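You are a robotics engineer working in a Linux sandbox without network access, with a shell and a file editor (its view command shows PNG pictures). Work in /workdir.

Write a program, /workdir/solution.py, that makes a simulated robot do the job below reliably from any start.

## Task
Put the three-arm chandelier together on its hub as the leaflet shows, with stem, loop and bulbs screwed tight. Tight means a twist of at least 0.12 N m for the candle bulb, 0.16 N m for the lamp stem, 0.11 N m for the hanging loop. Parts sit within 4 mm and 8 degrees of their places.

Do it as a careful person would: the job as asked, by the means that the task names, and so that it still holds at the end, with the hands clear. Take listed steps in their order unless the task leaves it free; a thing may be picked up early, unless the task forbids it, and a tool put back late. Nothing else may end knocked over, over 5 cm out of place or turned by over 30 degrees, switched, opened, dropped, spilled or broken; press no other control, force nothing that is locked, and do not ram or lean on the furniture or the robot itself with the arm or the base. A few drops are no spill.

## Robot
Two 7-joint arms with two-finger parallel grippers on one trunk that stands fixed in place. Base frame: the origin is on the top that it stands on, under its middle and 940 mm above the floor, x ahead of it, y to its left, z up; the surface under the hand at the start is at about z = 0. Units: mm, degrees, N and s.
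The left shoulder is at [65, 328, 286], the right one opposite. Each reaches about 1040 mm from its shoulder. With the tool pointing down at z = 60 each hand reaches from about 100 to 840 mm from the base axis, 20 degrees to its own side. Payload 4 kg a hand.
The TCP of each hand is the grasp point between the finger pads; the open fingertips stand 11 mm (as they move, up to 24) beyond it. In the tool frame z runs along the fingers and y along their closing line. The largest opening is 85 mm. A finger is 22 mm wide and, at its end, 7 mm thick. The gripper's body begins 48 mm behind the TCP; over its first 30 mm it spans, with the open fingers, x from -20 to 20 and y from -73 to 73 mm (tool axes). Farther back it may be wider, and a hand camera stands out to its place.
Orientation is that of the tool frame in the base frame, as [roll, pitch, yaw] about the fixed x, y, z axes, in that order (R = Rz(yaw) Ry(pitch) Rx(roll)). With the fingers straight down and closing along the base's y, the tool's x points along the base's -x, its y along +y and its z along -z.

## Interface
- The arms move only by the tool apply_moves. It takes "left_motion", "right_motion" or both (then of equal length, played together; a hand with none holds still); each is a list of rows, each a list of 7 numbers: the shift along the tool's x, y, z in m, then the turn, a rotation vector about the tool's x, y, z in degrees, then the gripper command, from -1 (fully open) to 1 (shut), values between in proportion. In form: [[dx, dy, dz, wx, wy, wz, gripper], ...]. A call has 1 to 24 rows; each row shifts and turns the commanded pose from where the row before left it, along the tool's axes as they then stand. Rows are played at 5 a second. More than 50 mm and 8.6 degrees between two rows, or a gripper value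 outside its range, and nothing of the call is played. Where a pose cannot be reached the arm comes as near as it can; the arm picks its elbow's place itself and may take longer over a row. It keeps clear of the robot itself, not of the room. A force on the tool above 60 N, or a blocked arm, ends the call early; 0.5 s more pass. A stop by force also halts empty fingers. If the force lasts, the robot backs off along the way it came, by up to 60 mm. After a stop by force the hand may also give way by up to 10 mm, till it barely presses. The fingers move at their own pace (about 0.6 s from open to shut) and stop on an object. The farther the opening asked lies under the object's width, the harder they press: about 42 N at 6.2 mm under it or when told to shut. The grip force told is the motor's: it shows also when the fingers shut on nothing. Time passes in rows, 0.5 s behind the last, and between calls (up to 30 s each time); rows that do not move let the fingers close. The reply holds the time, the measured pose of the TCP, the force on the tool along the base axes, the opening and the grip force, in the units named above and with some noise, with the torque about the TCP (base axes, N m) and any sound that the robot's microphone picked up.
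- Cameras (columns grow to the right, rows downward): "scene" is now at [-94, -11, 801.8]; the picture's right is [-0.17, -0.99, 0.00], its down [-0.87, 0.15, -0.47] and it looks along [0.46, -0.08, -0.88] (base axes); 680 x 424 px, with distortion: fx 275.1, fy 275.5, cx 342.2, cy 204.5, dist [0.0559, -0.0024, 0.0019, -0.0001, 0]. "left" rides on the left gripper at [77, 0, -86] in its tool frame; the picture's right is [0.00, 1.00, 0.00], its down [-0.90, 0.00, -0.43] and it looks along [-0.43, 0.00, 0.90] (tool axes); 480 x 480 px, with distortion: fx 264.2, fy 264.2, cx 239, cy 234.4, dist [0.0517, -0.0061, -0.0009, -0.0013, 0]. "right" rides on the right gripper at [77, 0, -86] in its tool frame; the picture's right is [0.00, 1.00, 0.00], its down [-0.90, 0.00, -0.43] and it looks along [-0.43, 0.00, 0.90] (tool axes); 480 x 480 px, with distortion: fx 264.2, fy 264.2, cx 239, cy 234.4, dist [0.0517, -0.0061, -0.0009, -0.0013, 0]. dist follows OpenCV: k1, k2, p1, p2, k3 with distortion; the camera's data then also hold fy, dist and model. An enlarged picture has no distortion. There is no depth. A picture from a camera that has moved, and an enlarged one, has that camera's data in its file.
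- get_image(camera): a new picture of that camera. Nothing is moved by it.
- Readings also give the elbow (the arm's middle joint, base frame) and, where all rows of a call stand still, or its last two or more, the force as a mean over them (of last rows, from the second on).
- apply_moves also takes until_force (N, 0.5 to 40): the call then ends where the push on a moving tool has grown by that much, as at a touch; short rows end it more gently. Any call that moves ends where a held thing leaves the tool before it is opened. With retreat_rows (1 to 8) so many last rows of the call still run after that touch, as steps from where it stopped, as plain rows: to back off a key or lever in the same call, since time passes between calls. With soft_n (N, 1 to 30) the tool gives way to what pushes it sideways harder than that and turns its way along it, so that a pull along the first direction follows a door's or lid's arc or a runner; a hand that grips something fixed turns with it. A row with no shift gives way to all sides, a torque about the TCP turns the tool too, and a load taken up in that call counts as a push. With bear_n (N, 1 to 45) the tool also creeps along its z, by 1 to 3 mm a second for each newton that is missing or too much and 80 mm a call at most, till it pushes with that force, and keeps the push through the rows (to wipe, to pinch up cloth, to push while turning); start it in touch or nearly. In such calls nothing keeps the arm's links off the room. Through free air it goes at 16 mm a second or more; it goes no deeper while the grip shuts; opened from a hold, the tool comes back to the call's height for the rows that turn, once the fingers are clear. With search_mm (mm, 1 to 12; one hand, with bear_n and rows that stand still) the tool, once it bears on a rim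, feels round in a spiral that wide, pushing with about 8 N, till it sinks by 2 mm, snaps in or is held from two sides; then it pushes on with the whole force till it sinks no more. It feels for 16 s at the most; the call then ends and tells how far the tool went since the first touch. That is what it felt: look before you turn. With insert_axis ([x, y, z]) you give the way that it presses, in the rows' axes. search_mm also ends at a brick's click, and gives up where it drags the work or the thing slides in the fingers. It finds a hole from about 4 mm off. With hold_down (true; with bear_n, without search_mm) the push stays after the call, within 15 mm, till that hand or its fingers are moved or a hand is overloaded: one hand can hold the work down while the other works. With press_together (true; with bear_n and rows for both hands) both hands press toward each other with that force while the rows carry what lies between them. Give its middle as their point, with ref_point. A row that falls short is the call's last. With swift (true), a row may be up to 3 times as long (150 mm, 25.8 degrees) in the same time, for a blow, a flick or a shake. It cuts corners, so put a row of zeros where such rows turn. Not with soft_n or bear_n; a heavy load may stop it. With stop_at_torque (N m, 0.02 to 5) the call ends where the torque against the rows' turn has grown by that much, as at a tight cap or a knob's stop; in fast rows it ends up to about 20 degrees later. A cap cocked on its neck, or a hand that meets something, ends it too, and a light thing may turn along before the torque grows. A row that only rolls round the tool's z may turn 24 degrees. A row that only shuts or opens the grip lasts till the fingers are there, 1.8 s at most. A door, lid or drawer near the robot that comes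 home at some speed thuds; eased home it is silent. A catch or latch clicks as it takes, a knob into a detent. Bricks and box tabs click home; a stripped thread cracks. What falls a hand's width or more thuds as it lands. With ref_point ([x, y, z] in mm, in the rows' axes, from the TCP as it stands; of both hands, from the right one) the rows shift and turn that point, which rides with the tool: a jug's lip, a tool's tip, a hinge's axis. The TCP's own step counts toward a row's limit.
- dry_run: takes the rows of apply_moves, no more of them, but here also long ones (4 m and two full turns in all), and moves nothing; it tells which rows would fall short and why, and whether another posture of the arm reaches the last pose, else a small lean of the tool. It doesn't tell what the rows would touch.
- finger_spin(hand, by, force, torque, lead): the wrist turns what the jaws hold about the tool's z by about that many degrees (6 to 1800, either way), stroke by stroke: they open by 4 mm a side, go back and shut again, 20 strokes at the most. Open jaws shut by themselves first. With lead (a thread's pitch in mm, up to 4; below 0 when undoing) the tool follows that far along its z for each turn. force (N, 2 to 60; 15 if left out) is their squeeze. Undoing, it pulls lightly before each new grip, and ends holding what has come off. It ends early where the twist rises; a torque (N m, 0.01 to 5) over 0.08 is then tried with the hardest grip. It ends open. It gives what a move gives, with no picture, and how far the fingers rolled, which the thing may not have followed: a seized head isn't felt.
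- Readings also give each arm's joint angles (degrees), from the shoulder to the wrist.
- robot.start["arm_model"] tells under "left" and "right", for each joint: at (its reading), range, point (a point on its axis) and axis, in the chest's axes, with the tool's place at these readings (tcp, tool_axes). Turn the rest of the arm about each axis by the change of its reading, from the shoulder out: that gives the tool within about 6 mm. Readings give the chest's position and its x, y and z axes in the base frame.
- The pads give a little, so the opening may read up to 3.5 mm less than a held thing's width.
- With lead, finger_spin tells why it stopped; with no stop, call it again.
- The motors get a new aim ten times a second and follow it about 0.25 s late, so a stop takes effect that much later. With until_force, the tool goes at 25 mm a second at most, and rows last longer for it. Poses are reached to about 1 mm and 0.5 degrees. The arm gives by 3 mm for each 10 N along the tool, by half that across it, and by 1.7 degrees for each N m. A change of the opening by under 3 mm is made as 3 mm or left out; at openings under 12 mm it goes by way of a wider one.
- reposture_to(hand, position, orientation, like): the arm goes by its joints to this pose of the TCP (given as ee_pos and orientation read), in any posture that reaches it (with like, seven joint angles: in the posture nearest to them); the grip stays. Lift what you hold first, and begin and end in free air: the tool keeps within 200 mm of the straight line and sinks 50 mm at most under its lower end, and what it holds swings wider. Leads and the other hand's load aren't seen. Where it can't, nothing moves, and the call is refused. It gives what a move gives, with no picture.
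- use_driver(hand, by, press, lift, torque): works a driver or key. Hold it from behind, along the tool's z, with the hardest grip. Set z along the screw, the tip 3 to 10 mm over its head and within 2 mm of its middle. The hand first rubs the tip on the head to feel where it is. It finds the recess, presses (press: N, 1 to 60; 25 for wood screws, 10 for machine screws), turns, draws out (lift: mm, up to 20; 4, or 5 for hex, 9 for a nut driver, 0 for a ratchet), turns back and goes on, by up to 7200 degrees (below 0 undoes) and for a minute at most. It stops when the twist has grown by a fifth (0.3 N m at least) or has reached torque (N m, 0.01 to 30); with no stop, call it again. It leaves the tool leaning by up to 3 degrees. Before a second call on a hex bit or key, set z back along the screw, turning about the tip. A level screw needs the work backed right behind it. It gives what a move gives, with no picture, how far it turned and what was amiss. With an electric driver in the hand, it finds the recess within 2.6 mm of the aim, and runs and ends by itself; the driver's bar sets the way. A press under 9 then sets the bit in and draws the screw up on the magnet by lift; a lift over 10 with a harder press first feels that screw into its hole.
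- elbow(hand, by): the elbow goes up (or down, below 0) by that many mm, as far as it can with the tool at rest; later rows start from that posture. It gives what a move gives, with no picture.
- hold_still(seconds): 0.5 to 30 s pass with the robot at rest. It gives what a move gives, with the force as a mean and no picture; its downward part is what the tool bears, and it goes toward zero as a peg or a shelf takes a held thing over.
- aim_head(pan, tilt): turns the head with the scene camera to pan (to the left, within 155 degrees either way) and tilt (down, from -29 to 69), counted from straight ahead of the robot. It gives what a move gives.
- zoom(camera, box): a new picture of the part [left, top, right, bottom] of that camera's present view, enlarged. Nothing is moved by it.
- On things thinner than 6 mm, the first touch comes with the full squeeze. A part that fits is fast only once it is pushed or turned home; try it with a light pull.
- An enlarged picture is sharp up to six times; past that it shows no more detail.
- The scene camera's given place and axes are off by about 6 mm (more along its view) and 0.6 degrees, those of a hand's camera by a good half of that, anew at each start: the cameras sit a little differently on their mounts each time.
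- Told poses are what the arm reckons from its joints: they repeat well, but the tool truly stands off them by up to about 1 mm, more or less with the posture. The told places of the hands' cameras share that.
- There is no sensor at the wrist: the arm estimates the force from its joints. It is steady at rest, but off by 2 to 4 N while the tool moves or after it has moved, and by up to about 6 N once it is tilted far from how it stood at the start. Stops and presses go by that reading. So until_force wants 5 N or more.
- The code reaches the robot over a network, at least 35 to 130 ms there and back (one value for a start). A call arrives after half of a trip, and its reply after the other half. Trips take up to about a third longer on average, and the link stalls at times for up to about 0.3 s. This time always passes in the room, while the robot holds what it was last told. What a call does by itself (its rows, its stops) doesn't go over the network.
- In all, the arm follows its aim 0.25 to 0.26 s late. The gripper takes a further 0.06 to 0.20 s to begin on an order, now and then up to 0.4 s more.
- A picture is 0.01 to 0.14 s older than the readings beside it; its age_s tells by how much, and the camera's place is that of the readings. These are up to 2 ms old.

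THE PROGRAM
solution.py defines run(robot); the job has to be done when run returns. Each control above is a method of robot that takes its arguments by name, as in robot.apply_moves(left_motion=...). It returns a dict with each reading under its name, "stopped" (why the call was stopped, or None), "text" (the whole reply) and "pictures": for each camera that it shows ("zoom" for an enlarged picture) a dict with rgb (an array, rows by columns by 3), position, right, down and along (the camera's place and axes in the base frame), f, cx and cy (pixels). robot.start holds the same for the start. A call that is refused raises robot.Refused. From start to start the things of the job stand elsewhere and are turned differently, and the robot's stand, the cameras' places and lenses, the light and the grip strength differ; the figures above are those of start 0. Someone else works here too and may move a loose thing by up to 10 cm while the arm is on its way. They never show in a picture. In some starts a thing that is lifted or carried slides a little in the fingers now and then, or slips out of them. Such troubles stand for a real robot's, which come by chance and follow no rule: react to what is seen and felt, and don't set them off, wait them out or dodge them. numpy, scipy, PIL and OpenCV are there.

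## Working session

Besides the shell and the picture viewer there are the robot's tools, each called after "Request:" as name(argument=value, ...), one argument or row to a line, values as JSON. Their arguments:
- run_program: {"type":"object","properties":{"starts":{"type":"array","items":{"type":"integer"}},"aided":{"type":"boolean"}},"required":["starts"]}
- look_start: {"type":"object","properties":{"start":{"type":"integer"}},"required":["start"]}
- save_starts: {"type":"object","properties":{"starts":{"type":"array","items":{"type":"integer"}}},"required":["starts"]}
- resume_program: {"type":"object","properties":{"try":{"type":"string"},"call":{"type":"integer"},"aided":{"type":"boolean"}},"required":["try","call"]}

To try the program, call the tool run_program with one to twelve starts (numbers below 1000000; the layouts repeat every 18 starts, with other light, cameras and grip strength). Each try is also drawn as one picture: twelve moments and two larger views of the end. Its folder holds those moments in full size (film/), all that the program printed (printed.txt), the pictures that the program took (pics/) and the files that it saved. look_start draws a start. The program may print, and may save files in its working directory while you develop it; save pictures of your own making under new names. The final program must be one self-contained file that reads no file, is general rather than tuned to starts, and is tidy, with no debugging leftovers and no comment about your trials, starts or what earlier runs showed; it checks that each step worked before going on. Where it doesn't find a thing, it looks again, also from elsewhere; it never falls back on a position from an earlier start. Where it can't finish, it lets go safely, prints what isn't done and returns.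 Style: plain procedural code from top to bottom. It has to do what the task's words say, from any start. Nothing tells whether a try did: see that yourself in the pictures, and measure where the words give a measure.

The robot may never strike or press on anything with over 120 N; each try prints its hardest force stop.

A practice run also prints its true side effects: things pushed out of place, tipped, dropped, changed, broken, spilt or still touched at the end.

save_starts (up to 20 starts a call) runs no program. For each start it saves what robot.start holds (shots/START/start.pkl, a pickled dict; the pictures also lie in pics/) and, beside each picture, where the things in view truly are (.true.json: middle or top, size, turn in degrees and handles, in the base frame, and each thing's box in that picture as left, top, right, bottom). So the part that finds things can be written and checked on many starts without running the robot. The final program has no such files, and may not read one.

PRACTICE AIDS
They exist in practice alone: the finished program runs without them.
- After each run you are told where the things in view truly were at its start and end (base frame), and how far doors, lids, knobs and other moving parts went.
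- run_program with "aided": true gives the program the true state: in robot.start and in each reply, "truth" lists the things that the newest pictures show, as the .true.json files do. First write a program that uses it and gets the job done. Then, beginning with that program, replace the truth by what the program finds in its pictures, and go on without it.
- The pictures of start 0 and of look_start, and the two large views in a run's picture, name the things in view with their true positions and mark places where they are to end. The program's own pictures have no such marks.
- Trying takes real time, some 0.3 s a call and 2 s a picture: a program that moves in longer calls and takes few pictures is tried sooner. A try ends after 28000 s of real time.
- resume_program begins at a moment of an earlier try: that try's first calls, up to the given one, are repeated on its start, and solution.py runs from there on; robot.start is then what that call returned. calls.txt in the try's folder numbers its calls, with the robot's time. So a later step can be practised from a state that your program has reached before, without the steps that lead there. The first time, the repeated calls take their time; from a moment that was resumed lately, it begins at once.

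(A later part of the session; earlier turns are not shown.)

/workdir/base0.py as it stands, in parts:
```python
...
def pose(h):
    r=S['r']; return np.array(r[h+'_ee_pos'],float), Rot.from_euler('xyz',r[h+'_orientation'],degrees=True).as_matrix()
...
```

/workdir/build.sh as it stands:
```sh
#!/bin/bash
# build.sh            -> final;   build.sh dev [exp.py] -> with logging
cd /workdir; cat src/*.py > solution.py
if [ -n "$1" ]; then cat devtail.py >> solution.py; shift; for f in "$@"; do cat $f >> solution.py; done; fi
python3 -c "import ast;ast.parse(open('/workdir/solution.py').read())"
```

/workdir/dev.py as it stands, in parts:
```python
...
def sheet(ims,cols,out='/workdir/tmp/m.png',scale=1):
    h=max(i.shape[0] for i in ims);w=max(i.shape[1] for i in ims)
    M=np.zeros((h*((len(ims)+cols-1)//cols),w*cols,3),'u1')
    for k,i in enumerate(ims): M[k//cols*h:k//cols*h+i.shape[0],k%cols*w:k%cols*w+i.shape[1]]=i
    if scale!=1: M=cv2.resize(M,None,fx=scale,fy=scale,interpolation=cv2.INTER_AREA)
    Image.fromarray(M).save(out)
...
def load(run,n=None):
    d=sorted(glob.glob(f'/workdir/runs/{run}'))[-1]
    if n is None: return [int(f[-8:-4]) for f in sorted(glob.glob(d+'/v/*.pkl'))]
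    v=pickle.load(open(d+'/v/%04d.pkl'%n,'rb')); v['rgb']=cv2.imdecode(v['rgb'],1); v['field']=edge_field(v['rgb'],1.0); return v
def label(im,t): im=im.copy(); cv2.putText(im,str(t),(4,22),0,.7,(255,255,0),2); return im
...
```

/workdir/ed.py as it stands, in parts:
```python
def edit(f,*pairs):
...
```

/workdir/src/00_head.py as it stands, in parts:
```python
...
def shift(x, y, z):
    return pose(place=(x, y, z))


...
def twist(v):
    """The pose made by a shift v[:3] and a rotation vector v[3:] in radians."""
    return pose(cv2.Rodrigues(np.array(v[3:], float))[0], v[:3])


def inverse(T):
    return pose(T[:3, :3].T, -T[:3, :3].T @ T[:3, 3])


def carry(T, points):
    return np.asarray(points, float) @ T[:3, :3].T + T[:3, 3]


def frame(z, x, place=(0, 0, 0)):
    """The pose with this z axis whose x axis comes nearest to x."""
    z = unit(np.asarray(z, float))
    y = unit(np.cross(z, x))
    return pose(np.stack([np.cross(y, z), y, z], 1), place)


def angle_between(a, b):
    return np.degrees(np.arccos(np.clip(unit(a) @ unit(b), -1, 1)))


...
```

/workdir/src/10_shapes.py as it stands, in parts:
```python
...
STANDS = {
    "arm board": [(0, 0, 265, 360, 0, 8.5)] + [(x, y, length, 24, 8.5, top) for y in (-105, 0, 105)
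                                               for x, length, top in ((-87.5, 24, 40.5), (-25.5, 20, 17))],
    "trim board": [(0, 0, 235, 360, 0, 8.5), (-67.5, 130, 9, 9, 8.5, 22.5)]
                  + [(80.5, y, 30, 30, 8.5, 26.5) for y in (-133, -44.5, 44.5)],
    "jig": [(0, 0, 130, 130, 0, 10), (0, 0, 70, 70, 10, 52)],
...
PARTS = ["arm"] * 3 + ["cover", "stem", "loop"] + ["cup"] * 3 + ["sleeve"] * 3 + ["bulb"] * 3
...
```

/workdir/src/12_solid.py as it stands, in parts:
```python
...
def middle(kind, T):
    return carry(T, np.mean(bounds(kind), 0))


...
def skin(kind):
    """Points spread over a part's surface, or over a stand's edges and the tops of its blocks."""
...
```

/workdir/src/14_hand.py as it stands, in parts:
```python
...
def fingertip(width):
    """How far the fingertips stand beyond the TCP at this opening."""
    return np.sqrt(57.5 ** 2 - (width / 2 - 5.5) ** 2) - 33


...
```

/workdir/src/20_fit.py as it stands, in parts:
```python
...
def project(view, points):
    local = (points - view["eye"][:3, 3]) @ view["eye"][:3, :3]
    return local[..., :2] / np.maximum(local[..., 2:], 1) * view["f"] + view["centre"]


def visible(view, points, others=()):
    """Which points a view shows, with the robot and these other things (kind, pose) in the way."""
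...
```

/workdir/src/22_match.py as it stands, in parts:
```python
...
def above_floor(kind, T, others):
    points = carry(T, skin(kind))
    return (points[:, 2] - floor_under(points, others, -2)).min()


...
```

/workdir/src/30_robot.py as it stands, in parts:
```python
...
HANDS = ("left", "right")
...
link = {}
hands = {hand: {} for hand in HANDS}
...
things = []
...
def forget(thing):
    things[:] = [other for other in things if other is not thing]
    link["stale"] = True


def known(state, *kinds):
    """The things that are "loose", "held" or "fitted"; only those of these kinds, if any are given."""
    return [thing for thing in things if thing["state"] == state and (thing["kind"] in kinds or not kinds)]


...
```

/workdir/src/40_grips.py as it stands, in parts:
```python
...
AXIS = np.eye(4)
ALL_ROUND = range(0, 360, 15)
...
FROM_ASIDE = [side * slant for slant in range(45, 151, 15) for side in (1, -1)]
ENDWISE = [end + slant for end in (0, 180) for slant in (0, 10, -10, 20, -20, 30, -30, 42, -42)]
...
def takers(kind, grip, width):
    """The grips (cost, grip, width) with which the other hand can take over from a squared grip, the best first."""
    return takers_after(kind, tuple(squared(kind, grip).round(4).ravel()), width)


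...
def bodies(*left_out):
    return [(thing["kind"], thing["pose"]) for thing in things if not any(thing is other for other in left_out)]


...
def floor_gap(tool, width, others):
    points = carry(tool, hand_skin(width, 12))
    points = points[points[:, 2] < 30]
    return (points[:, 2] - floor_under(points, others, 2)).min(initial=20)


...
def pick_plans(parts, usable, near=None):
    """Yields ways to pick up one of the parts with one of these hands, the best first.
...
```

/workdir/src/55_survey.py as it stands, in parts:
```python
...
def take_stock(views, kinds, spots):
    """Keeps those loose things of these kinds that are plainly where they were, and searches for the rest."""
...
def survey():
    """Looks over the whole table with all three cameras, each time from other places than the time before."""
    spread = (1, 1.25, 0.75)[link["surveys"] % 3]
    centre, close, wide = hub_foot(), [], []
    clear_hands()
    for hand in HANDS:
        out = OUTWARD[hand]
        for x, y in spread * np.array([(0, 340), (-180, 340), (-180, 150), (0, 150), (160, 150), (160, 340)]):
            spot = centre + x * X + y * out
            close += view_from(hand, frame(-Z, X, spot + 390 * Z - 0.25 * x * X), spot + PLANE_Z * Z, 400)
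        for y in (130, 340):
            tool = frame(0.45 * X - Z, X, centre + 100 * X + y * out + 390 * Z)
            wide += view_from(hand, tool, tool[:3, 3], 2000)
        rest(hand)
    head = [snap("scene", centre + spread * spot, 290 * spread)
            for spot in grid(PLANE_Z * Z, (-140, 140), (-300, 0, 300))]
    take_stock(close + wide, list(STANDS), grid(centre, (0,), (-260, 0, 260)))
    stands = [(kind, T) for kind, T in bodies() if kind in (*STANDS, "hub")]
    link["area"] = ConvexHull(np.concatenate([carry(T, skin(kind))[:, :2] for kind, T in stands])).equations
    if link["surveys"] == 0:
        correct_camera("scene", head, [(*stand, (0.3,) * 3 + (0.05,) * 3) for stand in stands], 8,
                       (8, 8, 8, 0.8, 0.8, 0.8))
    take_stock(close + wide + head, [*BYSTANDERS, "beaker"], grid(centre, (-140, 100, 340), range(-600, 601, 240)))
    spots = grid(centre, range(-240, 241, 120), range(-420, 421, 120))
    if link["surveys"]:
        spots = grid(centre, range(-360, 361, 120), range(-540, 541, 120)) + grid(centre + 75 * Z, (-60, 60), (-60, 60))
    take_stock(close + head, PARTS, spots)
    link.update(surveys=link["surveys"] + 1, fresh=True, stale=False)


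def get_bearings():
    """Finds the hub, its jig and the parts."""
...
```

```bash
cd /workdir && cat > t8.py <<'E'
exec(open('/workdir/dev.py').read())
def st(run,k):
    H,Th,C,A,n=pickle.load(open(f'/workdir/runs/{run}/state{k}.pkl','rb'))
    for h in HANDS: hands[h].update(H[h])
    things[:]=Th; link.update(hub=known('fitted','hub')[0],area=A,fresh=True)
def desc(p):
    t=p['pose']@p['grip']; o=bodies(p['part'])
    return 'cost %.1f lean %.0f slant %.0f tip %s w %d/%d floor %.1f/%.1f takers %d'%(p['cost'],angle_between(t[:3,2],-Z),angle_between(p['grip'][:3,2],-Z),carry(p['grip'],fingertip(p['width'])*Z).round(1),p['width'],p['opening'],floor_gap(t,p['width'],o),floor_gap(t,p['opening'],o),len(takers(p['part']['kind'],p['grip'],p['width'])))
if __name__=='__main__':
  for s in (15,17):
    for k in range(3):
        st(f'035_start{s}',k)
        part=known('loose','loop')[0]; B=known('loose','trim board')[0]['pose']
        h=above_floor('loop',part['pose'],bodies(part))
        print(s,k,'height %.1f'%h,'base in board',(inverse(B)@part['pose'])[:3,3],'ring',carry(inverse(B)@part['pose'],33*Z))
        T=part['pose']
        for dz in (0,-.7*h,-h):
            part['pose']=shift(0,0,dz)@T
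            P=list(pick_plans([part],['right']))
            print('   dz %.1f n %d'%(dz,len(P)))
            for p in P[:2]: print('        ',desc(p))
E
python3 t8.py
```

```text
15 0 height -3.3 base in board [131.54  34.38   9.44] ring [131.97  67.31   7.23]
   dz 0.0 n 0
   dz 2.3 n 0
   dz 3.3 n 6
         cost 6.8 lean 7 slant 90 tip [-1.  -3.9 -2. ] w 24/38 floor 0.5/2.5 takers 2
         cost 7.0 lean 7 slant 90 tip [-1.  -3.9 -2. ] w 24/38 floor 0.5/2.5 takers 2
15 1 height -2.1 base in board [130.63  34.41  10.91] ring [131.74  67.3    8.45]
   dz 0.0 n 0
   dz 1.5 n 2
         cost 8.8 lean 7 slant 90 tip [-1.  -3.9 -2. ] w 24/38 floor -0.2/1.7 takers 2
         cost 9.0 lean 7 slant 90 tip [-1.  -3.9 -2. ] w 24/38 floor -0.2/1.7 takers 2
   dz 2.1 n 6
         cost 7.6 lean 7 slant 90 tip [-1.  -3.9 -2. ] w 24/38 floor 0.4/2.3 takers 2
         cost 7.8 lean 7 slant 90 tip [-1.  -3.9 -2. ] w 24/38 floor 0.4/2.3 takers 2
15 2 height -2.8 base in board [131.05  34.43  10.44] ring [131.84  67.27   7.25]
   dz 0.0 n 0
   dz 1.9 n 0
   dz 2.8 n 6
         cost 7.5 lean 8 slant 90 tip [-1.  -3.9 -2. ] w 24/38 floor 0.3/2.2 takers 2
         cost 7.7 lean 8 slant 90 tip [-1.  -3.9 -2. ] w 24/38 floor 0.3/2.2 takers 2
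17 0 height -2.1 base in board [130.18  29.96   9.97] ring [130.84  62.89   7.96]
   dz 0.0 n 0
   dz 1.5 n 4
         cost 7.9 lean 8 slant 90 tip [-1.  -3.9 -2. ] w 24/38 floor 0.2/2.3 takers 2
         cost 8.1 lean 8 slant 90 tip [-1.  -3.9 -2. ] w 24/38 floor 0.2/2.3 takers 2
   dz 2.1 n 6
         cost 6.7 lean 8 slant 90 tip [-1.  -3.9 -2. ] w 24/31 floor 0.8/1.7 takers 2
         cost 6.9 lean 8 slant 90 tip [-1.  -3.9 -2. ] w 24/31 floor 0.8/1.7 takers 2
17 1 height -1.2 base in board [129.35  30.07  10.92] ring [130.43  62.99   8.78]
   dz 0.0 n 2
         cost 9.7 lean 8 slant 90 tip [-1.  -3.9 -2. ] w 24/38 floor -0.4/1.8 takers 2
         cost 9.9 lean 8 slant 90 tip [-1.  -3.9 -2. ] w 24/38 floor -0.4/1.8 takers 2
   dz 0.8 n 6
         cost 7.5 lean 8 slant 90 tip [-1.  -3.9 -2. ] w 24/31 floor 0.4/1.4 takers 2
         cost 7.7 lean 8 slant 90 tip [-1.  -3.9 -2. ] w 24/31 floor 0.4/1.4 takers 2
   dz 1.2 n 6
         cost 6.7 lean 8 slant 90 tip [-1.  -3.9 -2. ] w 24/31 floor 0.8/1.7 takers 2
         cost 6.9 lean 8 slant 90 tip [-1.  -3.9 -2. ] w 24/31 floor 0.8/1.7 takers 2
17 2 height -0.7 base in board [129.94  30.34  11.78] ring [130.83  63.18   8.63]
   dz 0.0 n 2
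         cost 9.0 lean 8 slant 90 tip [-1.  -3.9 -2. ] w 24/38 floor -0.2/1.8 takers 2
         cost 9.2 lean 8 slant 90 tip [-1.  -3.9 -2. ] w 24/38 floor -0.2/1.8 takers 2
   dz 0.5 n 4
         cost 8.0 lean 8 slant 90 tip [-1.  -3.9 -2. ] w 24/31 floor 0.3/1.2 takers 2
         cost 8.2 lean 8 slant 90 tip [-1.  -3.9 -2. ] w 24/31 floor 0.3/1.2 takers 2
   dz 0.7 n 6
         cost 7.4 lean 8 slant 90 tip [-1.  -3.9 -2. ] w 24/31 floor 0.5/1.4 takers 2
         cost 7.6 lean 8 slant 90 tip [-1.  -3.9 -2. ] w 24/31 floor 0.5/1.4 takers 2
```

```bash
cd /workdir && cat ed.py | head -30 && python3 - <<'E'
from ed import edit
edit('40_grips','''             (AXIS, (0, 8), 24, 0, (4, -2, 8), FROM_ASIDE, ALL_ROUND, (9, 6, 4)),
             (frame(Y, X, 33 * Z), (-1, 1), 37, 0.5, (0,), ENDWISE, ALL_ROUND, (6, 4.5, 3.5, 2.5))],''',
'''             (AXIS, (0, 8), 24, 0, (4, -2, 8), FROM_ASIDE, np.arange(0, 360, 7.5), (9, 6, 4)),
             (frame(Y, X, 33 * Z), (-1, 1), 37, 0.5, (0,), ENDWISE, ALL_ROUND, (6, 4.5, 3.5, 2.5)),
             (frame(Y, X, 25.8 * Z), (-1, 1), 52, 0.5, (0,), ENDWISE, (90, -90), (6, 4.5, 3.5, 2.5))],''')
E
git diff --no-index keep/src_v1 src | head -40; time python3 t8.py
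```

```text
def edit(f,*pairs):
    f='/workdir/'+f; s=open(f).read()
    for a,b in zip(pairs[::2],pairs[1::2]):
        if isinstance(a,tuple):
            i=s.index(a[0]); j=s.index(a[1],i+1) if a[1] else len(s); s=s[:i]+b+s[j:]
        else:
            assert a in s,(f,a); s=s.replace(a,b,1)
    open(f,'w').write(s)
15 0 height -3.3 base in board [131.54  34.38   9.44] ring [131.97  67.31   7.23]
   dz 0.0 n 0
   dz 2.3 n 0
   dz 3.3 n 6
         cost 6.8 lean 7 slant 90 tip [-1.  -3.9 -2. ] w 24/38 floor 0.5/2.5 takers 2
         cost 7.0 lean 7 slant 90 tip [-1.  -3.9 -2. ] w 24/38 floor 0.5/2.5 takers 2
15 1 height -2.1 base in board [130.63  34.41  10.91] ring [131.74  67.3    8.45]
   dz 0.0 n 0
   dz 1.5 n 2
         cost 8.8 lean 7 slant 90 tip [-1.  -3.9 -2. ] w 24/38 floor -0.2/1.7 takers 2
         cost 9.0 lean 7 slant 90 tip [-1.  -3.9 -2. ] w 24/38 floor -0.2/1.7 takers 2
   dz 2.1 n 6
         cost 7.6 lean 7 slant 90 tip [-1.  -3.9 -2. ] w 24/38 floor 0.4/2.3 takers 2
         cost 7.8 lean 7 slant 90 tip [-1.  -3.9 -2. ] w 24/38 floor 0.4/2.3 takers 2
15 2 height -2.8 base in board [131.05  34.43  10.44] ring [131.84  67.27   7.25]
   dz 0.0 n 0
   dz 1.9 n 0
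   dz 2.8 n 6
         cost 7.5 lean 8 slant 90 tip [-1.  -3.9 -2. ] w 24/38 floor 0.3/2.2 takers 2
         cost 7.7 lean 8 slant 90 tip [-1.  -3.9 -2. ] w 24/38 floor 0.3/2.2 takers 2
17 0 height -2.1 base in board [130.18  29.96   9.97] ring [130.84  62.89   7.96]
   dz 0.0 n 0
   dz 1.5 n 4
         cost 7.9 lean 8 slant 90 tip [-1.  -3.9 -2. ] w 24/38 floor 0.2/2.3 takers 2
         cost 8.1 lean 8 slant 90 tip [-1.  -3.9 -2. ] w 24/38 floor 0.2/2.3 takers 2
   dz 2.1 n 6
         cost 6.7 lean 8 slant 90 tip [-1.  -3.9 -2. ] w 24/31 floor 0.8/1.7 takers 2
         cost 6.9 lean 8 slant 90 tip [-1.  -3.9 -2. ] w 24/31 floor 0.8/1.7 takers 2
17 1 height -1.2 base in board [129.35  30.07  10.92] ring [130.43  62.99   8.78]
   dz 0.0 n 2
         cost 9.7 lean 8 slant 90 tip [-1.  -3.9 -2. ] w 24/38 floor -0.4/1.8 takers 2
         cost 9.9 lean 8 slant 90 tip [-1.  -3.9 -2. ] w 24/38 floor -0.4/1.8 takers 2
   dz 0.8 n 6
         cost 7.5 lean 8 slant 90 tip [-1.  -3.9 -2. ] w 24/31 floor 0.4/1.4 takers 2
         cost 7.7 lean 8 slant 90 tip [-1.  -3.9 -2. ] w 24/31 floor 0.4/1.4 takers 2
   dz 1.2 n 6
         cost 6.7 lean 8 slant 90 tip [-1.  -3.9 -2. ] w 24/31 floor 0.8/1.7 takers 2
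         cost 6.9 lean 8 slant 90 tip [-1.  -3.9 -2. ] w 24/31 floor 0.8/1.7 takers 2
17 2 height -0.7 base in board [129.94  30.34  11.78] ring [130.83  63.18   8.63]
   dz 0.0 n 2
         cost 9.0 lean 8 slant 90 tip [-1.  -3.9 -2. ] w 24/38 floor -0.2/1.8 takers 2
         cost 9.2 lean 8 slant 90 tip [-1.  -3.9 -2. ] w 24/38 floor -0.2/1.8 takers 2
   dz 0.5 n 4
         cost 8.0 lean 8 slant 90 tip [-1.  -3.9 -2. ] w 24/31 floor 0.3/1.2 takers 2
         cost 8.2 lean 8 slant 90 tip [-1.  -3.9 -2. ] w 24/31 floor 0.3/1.2 takers 2
   dz 0.7 n 6
         cost 7.4 lean 8 slant 90 tip [-1.  -3.9 -2. ] w 24/31 floor 0.5/1.4 takers 2
         cost 7.6 lean 8 slant 90 tip [-1.  -3.9 -2. ] w 24/31 floor 0.5/1.4 takers 2Traceback (most recent call last):
  File "<stdin>", line 2, in <module>
  File "/workdir/ed.py", line 2, in edit
    f='/workdir/'+f; s=open(f).read()
                       ~~~~^^^
FileNotFoundError: [Errno 2] No such file or directory: '/workdir/40_grips'
bash: git: command not found

real	0m1.887s
user	0m2.047s
sys	0m0.044s
```

```bash
cd /workdir && python3 - <<'E' && time python3 t8.py
from ed import edit
edit('src/40_grips.py','''             (AXIS, (0, 8), 24, 0, (4, -2, 8), FROM_ASIDE, ALL_ROUND, (9, 6, 4)),
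             (frame(Y, X, 33 * Z), (-1, 1), 37, 0.5, (0,), ENDWISE, ALL_ROUND, (6, 4.5, 3.5, 2.5))],''',
'''             (AXIS, (0, 8), 24, 0, (4, -2, 8), FROM_ASIDE, np.arange(0, 360, 7.5), (9, 6, 4)),
             (frame(Y, X, 33 * Z), (-1, 1), 37, 0.5, (0,), ENDWISE, ALL_ROUND, (6, 4.5, 3.5, 2.5)),
             (frame(Y, X, 25.8 * Z), (-1, 1), 52, 0.5, (0,), ENDWISE, (90, -90), (6, 4.5, 3.5, 2.5))],''')
edit('t8.py',"for p in P[:2]: print('        ',desc(p))","for w in (24,37,52):\n                for p in [p for p in P if p['width']==w][:1]: print('        ',desc(p))")
E
```

```text
15 0 height -3.3 base in board [131.54  34.38   9.44] ring [131.97  67.31   7.23]
   dz 0.0 n 0
   dz 2.3 n 8
         cost 6.5 lean 14 slant 90 tip [-0.5 -4.  -2. ] w 24/38 floor 1.2/1.8 takers 2
   dz 3.3 n 20
         cost 6.0 lean 14 slant 90 tip [-0.5 -4.   4. ] w 24/38 floor 1.7/2.4 takers 2
15 1 height -2.1 base in board [130.63  34.41  10.91] ring [131.74  67.3    8.45]
   dz 0.0 n 2
         cost 9.6 lean 14 slant 90 tip [-0.5 -4.  -2. ] w 24/31 floor -0.1/1.0 takers 2
   dz 1.5 n 12
         cost 6.5 lean 14 slant 90 tip [-0.5 -4.  -2. ] w 24/38 floor 1.4/2.4 takers 2
   dz 2.1 n 22
         cost 6.2 lean 14 slant 90 tip [-0.5 -4.   4. ] w 24/38 floor 1.6/2.5 takers 2
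15 2 height -2.8 base in board [131.05  34.43  10.44] ring [131.84  67.27   7.25]
   dz 0.0 n 0
   dz 1.9 n 10
         cost 6.6 lean 14 slant 90 tip [-0.5 -4.  -2. ] w 24/38 floor 1.1/2.2 takers 2
   dz 2.8 n 20
         cost 6.2 lean 14 slant 90 tip [-0.5 -4.  -2. ] w 24/38 floor 1.9/3.0 takers 2
17 0 height -2.1 base in board [130.18  29.96   9.97] ring [130.84  62.89   7.96]
   dz 0.0 n 0
   dz 1.5 n 10
         cost 6.5 lean 15 slant 90 tip [-0.5 -4.  -2. ] w 24/31 floor 1.8/1.9 takers 2
   dz 2.1 n 18
         cost 6.3 lean 15 slant 90 tip [-0.5 -4.   4. ] w 24/31 floor 2.1/2.2 takers 2
17 1 height -1.2 base in board [129.35  30.07  10.92] ring [130.43  62.99   8.78]
   dz 0.0 n 8
         cost 7.3 lean 15 slant 90 tip [-0.5 -4.  -2. ] w 24/31 floor 1.3/1.4 takers 2
   dz 0.8 n 14
         cost 6.4 lean 15 slant 90 tip [-0.5 -4.  -2. ] w 24/31 floor 2.1/2.2 takers 2
   dz 1.2 n 20
         cost 6.3 lean 15 slant 90 tip [-0.5 -4.   4. ] w 24/31 floor 2.0/2.2 takers 2
17 2 height -0.7 base in board [129.94  30.34  11.78] ring [130.83  63.18   8.63]
   dz 0.0 n 12
         cost 6.6 lean 15 slant 90 tip [-0.5 -4.  -2. ] w 24/31 floor 1.4/2.1 takers 2
   dz 0.5 n 18
         cost 6.3 lean 15 slant 90 tip [-0.5 -4.  -2. ] w 24/31 floor 1.9/2.6 takers 2
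   dz 0.7 n 20
         cost 6.3 lean 15 slant 90 tip [-0.5 -4.  -2. ] w 24/31 floor 2.1/2.8 takers 2
real	0m3.825s
user	0m3.978s
sys	0m0.044s
```

```bash
cd /workdir && python3 - <<'E'
from ed import edit
edit('src/40_grips.py','''(6, 4.5, 3.5, 2.5)),
             (frame(Y, X, 25.8 * Z), (-1, 1), 52, 0.5, (0,), ENDWISE, (90, -90), (6, 4.5, 3.5, 2.5))],''','''(6, 4.5, 3.5, 2.5))],''')
edit('src/55_survey.py','''    take_stock(close + head, PARTS, spots)
''','''    take_stock(close + head, PARTS, spots)
    for part in known("loose", *PARTS):
        sunk = np.clip(-above_floor(part["kind"], part["pose"], stands), 0, 4)
        part["pose"] = shift(0, 0, sunk) @ part["pose"]
''')
E
for d in runs/02[3-9]* runs/031* runs/035*; do echo -n "$d:$(ls $d/v 2>/dev/null | wc -l) "; done; grep -n -i "pkl" t7.py | head
```

```text
runs/023_start0:41 runs/023_start10:41 runs/023_start11:41 runs/023_start12:41 runs/023_start2:41 runs/023_start3:41 runs/023_start4:41 runs/023_start5:41 runs/023_start6:41 runs/023_start7:41 runs/023_start8:41 runs/023_start9:41 runs/024_start2:7 runs/024_start4:7 runs/025_start2:582 runs/025_start4:384 runs/026_start4:0 runs/027_start4:0 runs/028_start0:491 runs/028_start1:515 runs/028_start10:551 runs/028_start11:704 runs/028_start12:548 runs/028_start3:722 runs/028_start4:484 runs/028_start5:535 runs/028_start6:531 runs/028_start7:505 runs/028_start8:481 runs/028_start9:505 runs/029_start11:0 runs/031_start18:617 runs/031_start20:560 runs/031_start21:637 runs/031_start23:513 runs/031_start27:462 runs/031_start29:825 runs/031_start30:586 runs/031_start31:708 runs/035_start14:81 runs/035_start15:81 runs/035_start16:81 runs/035_start17:81 7:    W=pickle.load(open(f'runs/{run}/world.pkl','rb')); hands.update(load(run,3)['state'][0])
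```

```bash
cd /workdir && cat > t9.py <<'E'
exec(open('/workdir/dev.py').read())
R={0:'028_start0',1:'028_start1',2:'031_start20',13:'031_start31',**{s:f'028_start{s}' for s in range(3,13)},**{s:f'035_start{s}' for s in range(14,18)}}
rng=np.random.default_rng(0)
for s in sorted(R)[int(sys.argv[1])::2]:
    for f in sorted(glob.glob(f'runs/{R[s]}/v/*.pkl'))[30:]:
        H,Th,C=pickle.load(open(f,'rb'))['state']
        if sum(t['kind'] in PARTS for t in Th)>10: break
    for h in HANDS: hands[h].update(H[h])
    things[:]=Th; link.update(hub=known('fitted','hub')[0],fresh=True)
    link['area']=ConvexHull(np.concatenate([carry(T, skin(k))[:, :2] for k,T in bodies() if k in STANDS])).equations
    stands=[b for b in bodies() if b[0] in STANDS]
    base=[(t,t['pose']) for t in known('loose',*PARTS)]
    res=[]
    for rep in range(6):
        things[:]=Th
        for t,T in base:
            c=pose(place=middle(t['kind'],T))
            T=c@twist(np.r_[rng.normal(0,.6,3),np.radians(rng.normal(0,1.5 if t['kind']=='loop' else .6,3))])@inverse(c)@T
            t['pose']=shift(0,0,np.clip(-above_floor(t['kind'],T,stands),0,4)-0.3)@T
        row=[]
        for kind in PARTS:
            p=next(pick_plans(known('loose',kind),HANDS),None)
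            row.append(p['cost'] if p else 99)
            if known('loose',kind): forget(p['part'] if p else known('loose',kind)[0])
        res.append(row)
    res=np.array(res)
    print('%2d n%d'%(s,len(base)),' '.join('%s%.0f/%.0f'%(k[:2],a,b) for k,a,b in zip(PARTS,np.median(res,0),res.max(0))),flush=True)
E
export OMP_NUM_THREADS=1 OPENBLAS_NUM_THREADS=1; (python3 t9.py 0 > tmp/a.txt 2>&1 & python3 t9.py 1 > tmp/b.txt 2>&1; wait); sort -n tmp/a.txt tmp/b.txt
```

```text
Still running in the background as job /tmp/bash_jobs.1000/2904e1ab480b (pid 2531).
```

```bash
cd /workdir && sort -n tmp/a.txt tmp/b.txt
```

```text
 0 n15 ar5/5 ar6/6 ar9/10 co2/2 st4/4 lo4/4 cu0/1 cu1/1 cu3/3 sl0/0 sl3/3 sl4/4 bu3/3 bu3/3 bu4/4
 1 n15 ar4/5 ar5/5 ar6/6 co2/2 st4/4 lo4/4 cu0/0 cu2/2 cu4/4 sl0/0 sl0/0 sl2/2 bu3/3 bu4/4 bu8/8
 2 n15 ar5/5 ar5/5 ar7/7 co2/2 st4/4 lo6/6 cu0/1 cu2/2 cu2/2 sl0/0 sl0/0 sl0/0 bu1/1 bu3/3 bu7/9
 3 n15 ar4/4 ar5/5 ar5/5 co3/3 st9/12 lo4/4 cu0/1 cu1/1 cu2/2 sl0/0 sl0/0 sl1/1 bu3/3 bu5/5 bu7/7
 4 n15 ar5/5 ar5/5 ar5/5 co2/2 st4/4 lo6/7 cu1/1 cu1/1 cu1/1 sl0/0 sl2/2 sl4/4 bu3/3 bu4/4 bu4/5
 5 n15 ar3/4 ar6/6 ar9/11 co2/2 st4/4 lo8/8 cu1/1 cu1/1 cu2/2 sl0/0 sl0/0 sl1/1 bu5/5 bu5/5 bu5/5
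 6 n15 ar4/4 ar5/5 ar7/9 co2/2 st4/4 lo4/4 cu0/0 cu1/1 cu1/1 sl2/2 sl2/2 sl2/2 bu5/5 bu5/5 bu5/5
 7 n15 ar5/5 ar5/5 ar8/9 co3/4 st4/4 lo6/6 cu1/1 cu1/1 cu2/2 sl0/0 sl4/4 sl4/4 bu3/3 bu3/3 bu8/8
 8 n15 ar2/3 ar3/3 ar6/6 co2/2 st4/4 lo4/4 cu0/1 cu1/1 cu1/1 sl0/0 sl0/0 sl2/2 bu4/4 bu5/5 bu6/6
 9 n15 ar5/5 ar9/9 ar6/6 co2/2 st4/4 lo4/4 cu1/1 cu1/1 cu2/2 sl0/0 sl2/2 sl2/2 bu5/5 bu5/5 bu6/6
10 n15 ar5/5 ar7/7 ar7/8 co2/2 st6/6 lo4/4 cu1/1 cu1/1 cu2/2 sl2/2 sl4/4 sl8/8 bu2/2 bu3/3 bu6/6
11 n15 ar5/5 ar5/5 ar6/6 co2/2 st4/4 lo4/4 cu1/1 cu1/1 cu2/2 sl0/0 sl1/1 sl2/2 bu4/4 bu4/4 bu6/6
12 n15 ar5/5 ar5/5 ar5/5 co3/3 st4/4 lo10/12 cu1/1 cu1/1 cu1/1 sl0/0 sl2/2 sl4/4 bu3/3 bu6/6 bu11/13
13 n15 ar4/4 ar4/5 ar5/5 co2/2 st5/5 lo5/5 cu0/1 cu1/1 cu2/2 sl0/0 sl4/4 sl5/5 bu3/3 bu5/5 bu6/6
```

```bash
cd /workdir && sort -n tmp/a.txt tmp/b.txt | tail -4; python3 - <<'E'
exec(open('/workdir/dev.py').read())
ims=[]
for s in (14,15,16,17):
    run=f'035_start{s}'
    H,Th,C,A,n=pickle.load(open(f'/workdir/runs/{run}/state0.pkl','rb'))
    L=[t for t in Th if t['kind']=='leaflet']
    print(s,[t['kind'] for t in Th if t['kind'] not in PARTS])
    p=pickle.load(open(f'shots/{s}/start.pkl','rb'))['pictures']
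    P=L[0]['pose']@frame(np.array([-138,0,80.]),-Y,(104,0,185))
    vs=[load(run,k) for k in load(run)]
    pts=carry(P,np.array([(x,y,0) for x in (-140,0,140) for y in (-190,-100,0,100,190)]))
    v=max(vs,key=lambda v:visible(v,pts).sum())
    x,y=np.meshgrid(np.arange(-160,160),np.arange(220,-220,-1))
    ims.append(label(cv2.remap(v['rgb'],project(v,carry(P,np.stack([x,y,0*x],-1))).astype('f4'),None,cv2.INTER_CUBIC),s))
sheet(ims,4)
E
```

```text
14 n15 ar4/4 ar5/5 ar6/6 co1/1 st4/4 lo5/6 cu1/1 cu1/1 cu2/2 sl0/0 sl0/0 sl3/3 bu4/4 bu4/4 bu6/6
15 n15 ar5/5 ar5/6 ar6/6 co2/2 st4/4 lo6/6 cu1/1 cu1/1 cu2/2 sl0/0 sl2/2 sl3/3 bu3/3 bu3/3 bu6/6
16 n15 ar5/5 ar6/6 ar6/6 co2/2 st5/5 lo4/4 cu0/1 cu1/1 cu3/3 sl0/0 sl0/0 sl0/0 bu5/5 bu5/5 bu5/5
17 n15 ar5/5 ar5/5 ar9/9 co2/3 st4/4 lo6/6 cu0/1 cu2/2 cu2/10 sl0/0 sl1/1 sl3/4 bu3/4 bu5/5 bu5/5
14 ['hub', 'jig', 'arm board', 'trim board', 'beaker', 'beaker', 'bowl', 'leaflet']
15 ['hub', 'arm board', 'jig', 'trim board', 'beaker', 'beaker', 'bowl', 'leaflet']
16 ['hub', 'arm board', 'jig', 'trim board', 'beaker', 'beaker', 'leaflet', 'bowl']
17 ['hub', 'arm board', 'jig', 'trim board', 'beaker', 'beaker', 'bowl', 'leaflet']
```

View /workdir/tmp/m.png

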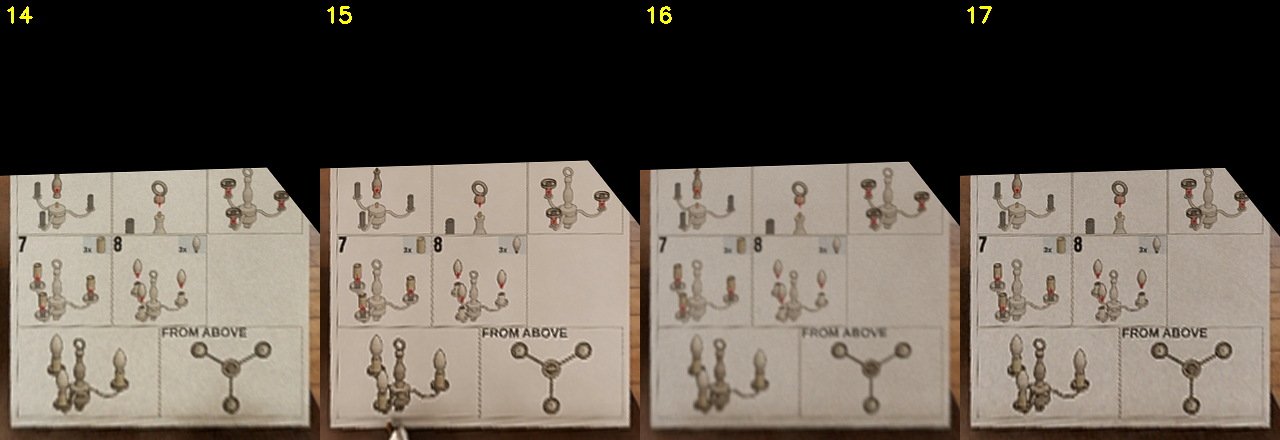

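```bash
cd /workdir && ./build.sh && cp solution.py keep/final_v2.py && rm -rf keep/src_v2 && cp -r src keep/src_v2 && diff keep/final_v1.py solution.py
```

```text
909c909
<              (AXIS, (0, 8), 24, 0, (4, -2, 8), FROM_ASIDE, ALL_ROUND, (9, 6, 4)),
---
>              (AXIS, (0, 8), 24, 0, (4, -2, 8), FROM_ASIDE, np.arange(0, 360, 7.5), (9, 6, 4)),
1278a1279,1281
>     for part in known("loose", *PARTS):
>         sunk = np.clip(-above_floor(part["kind"], part["pose"], stands), 0, 4)
>         part["pose"] = shift(0, 0, sunk) @ part["pose"]
```

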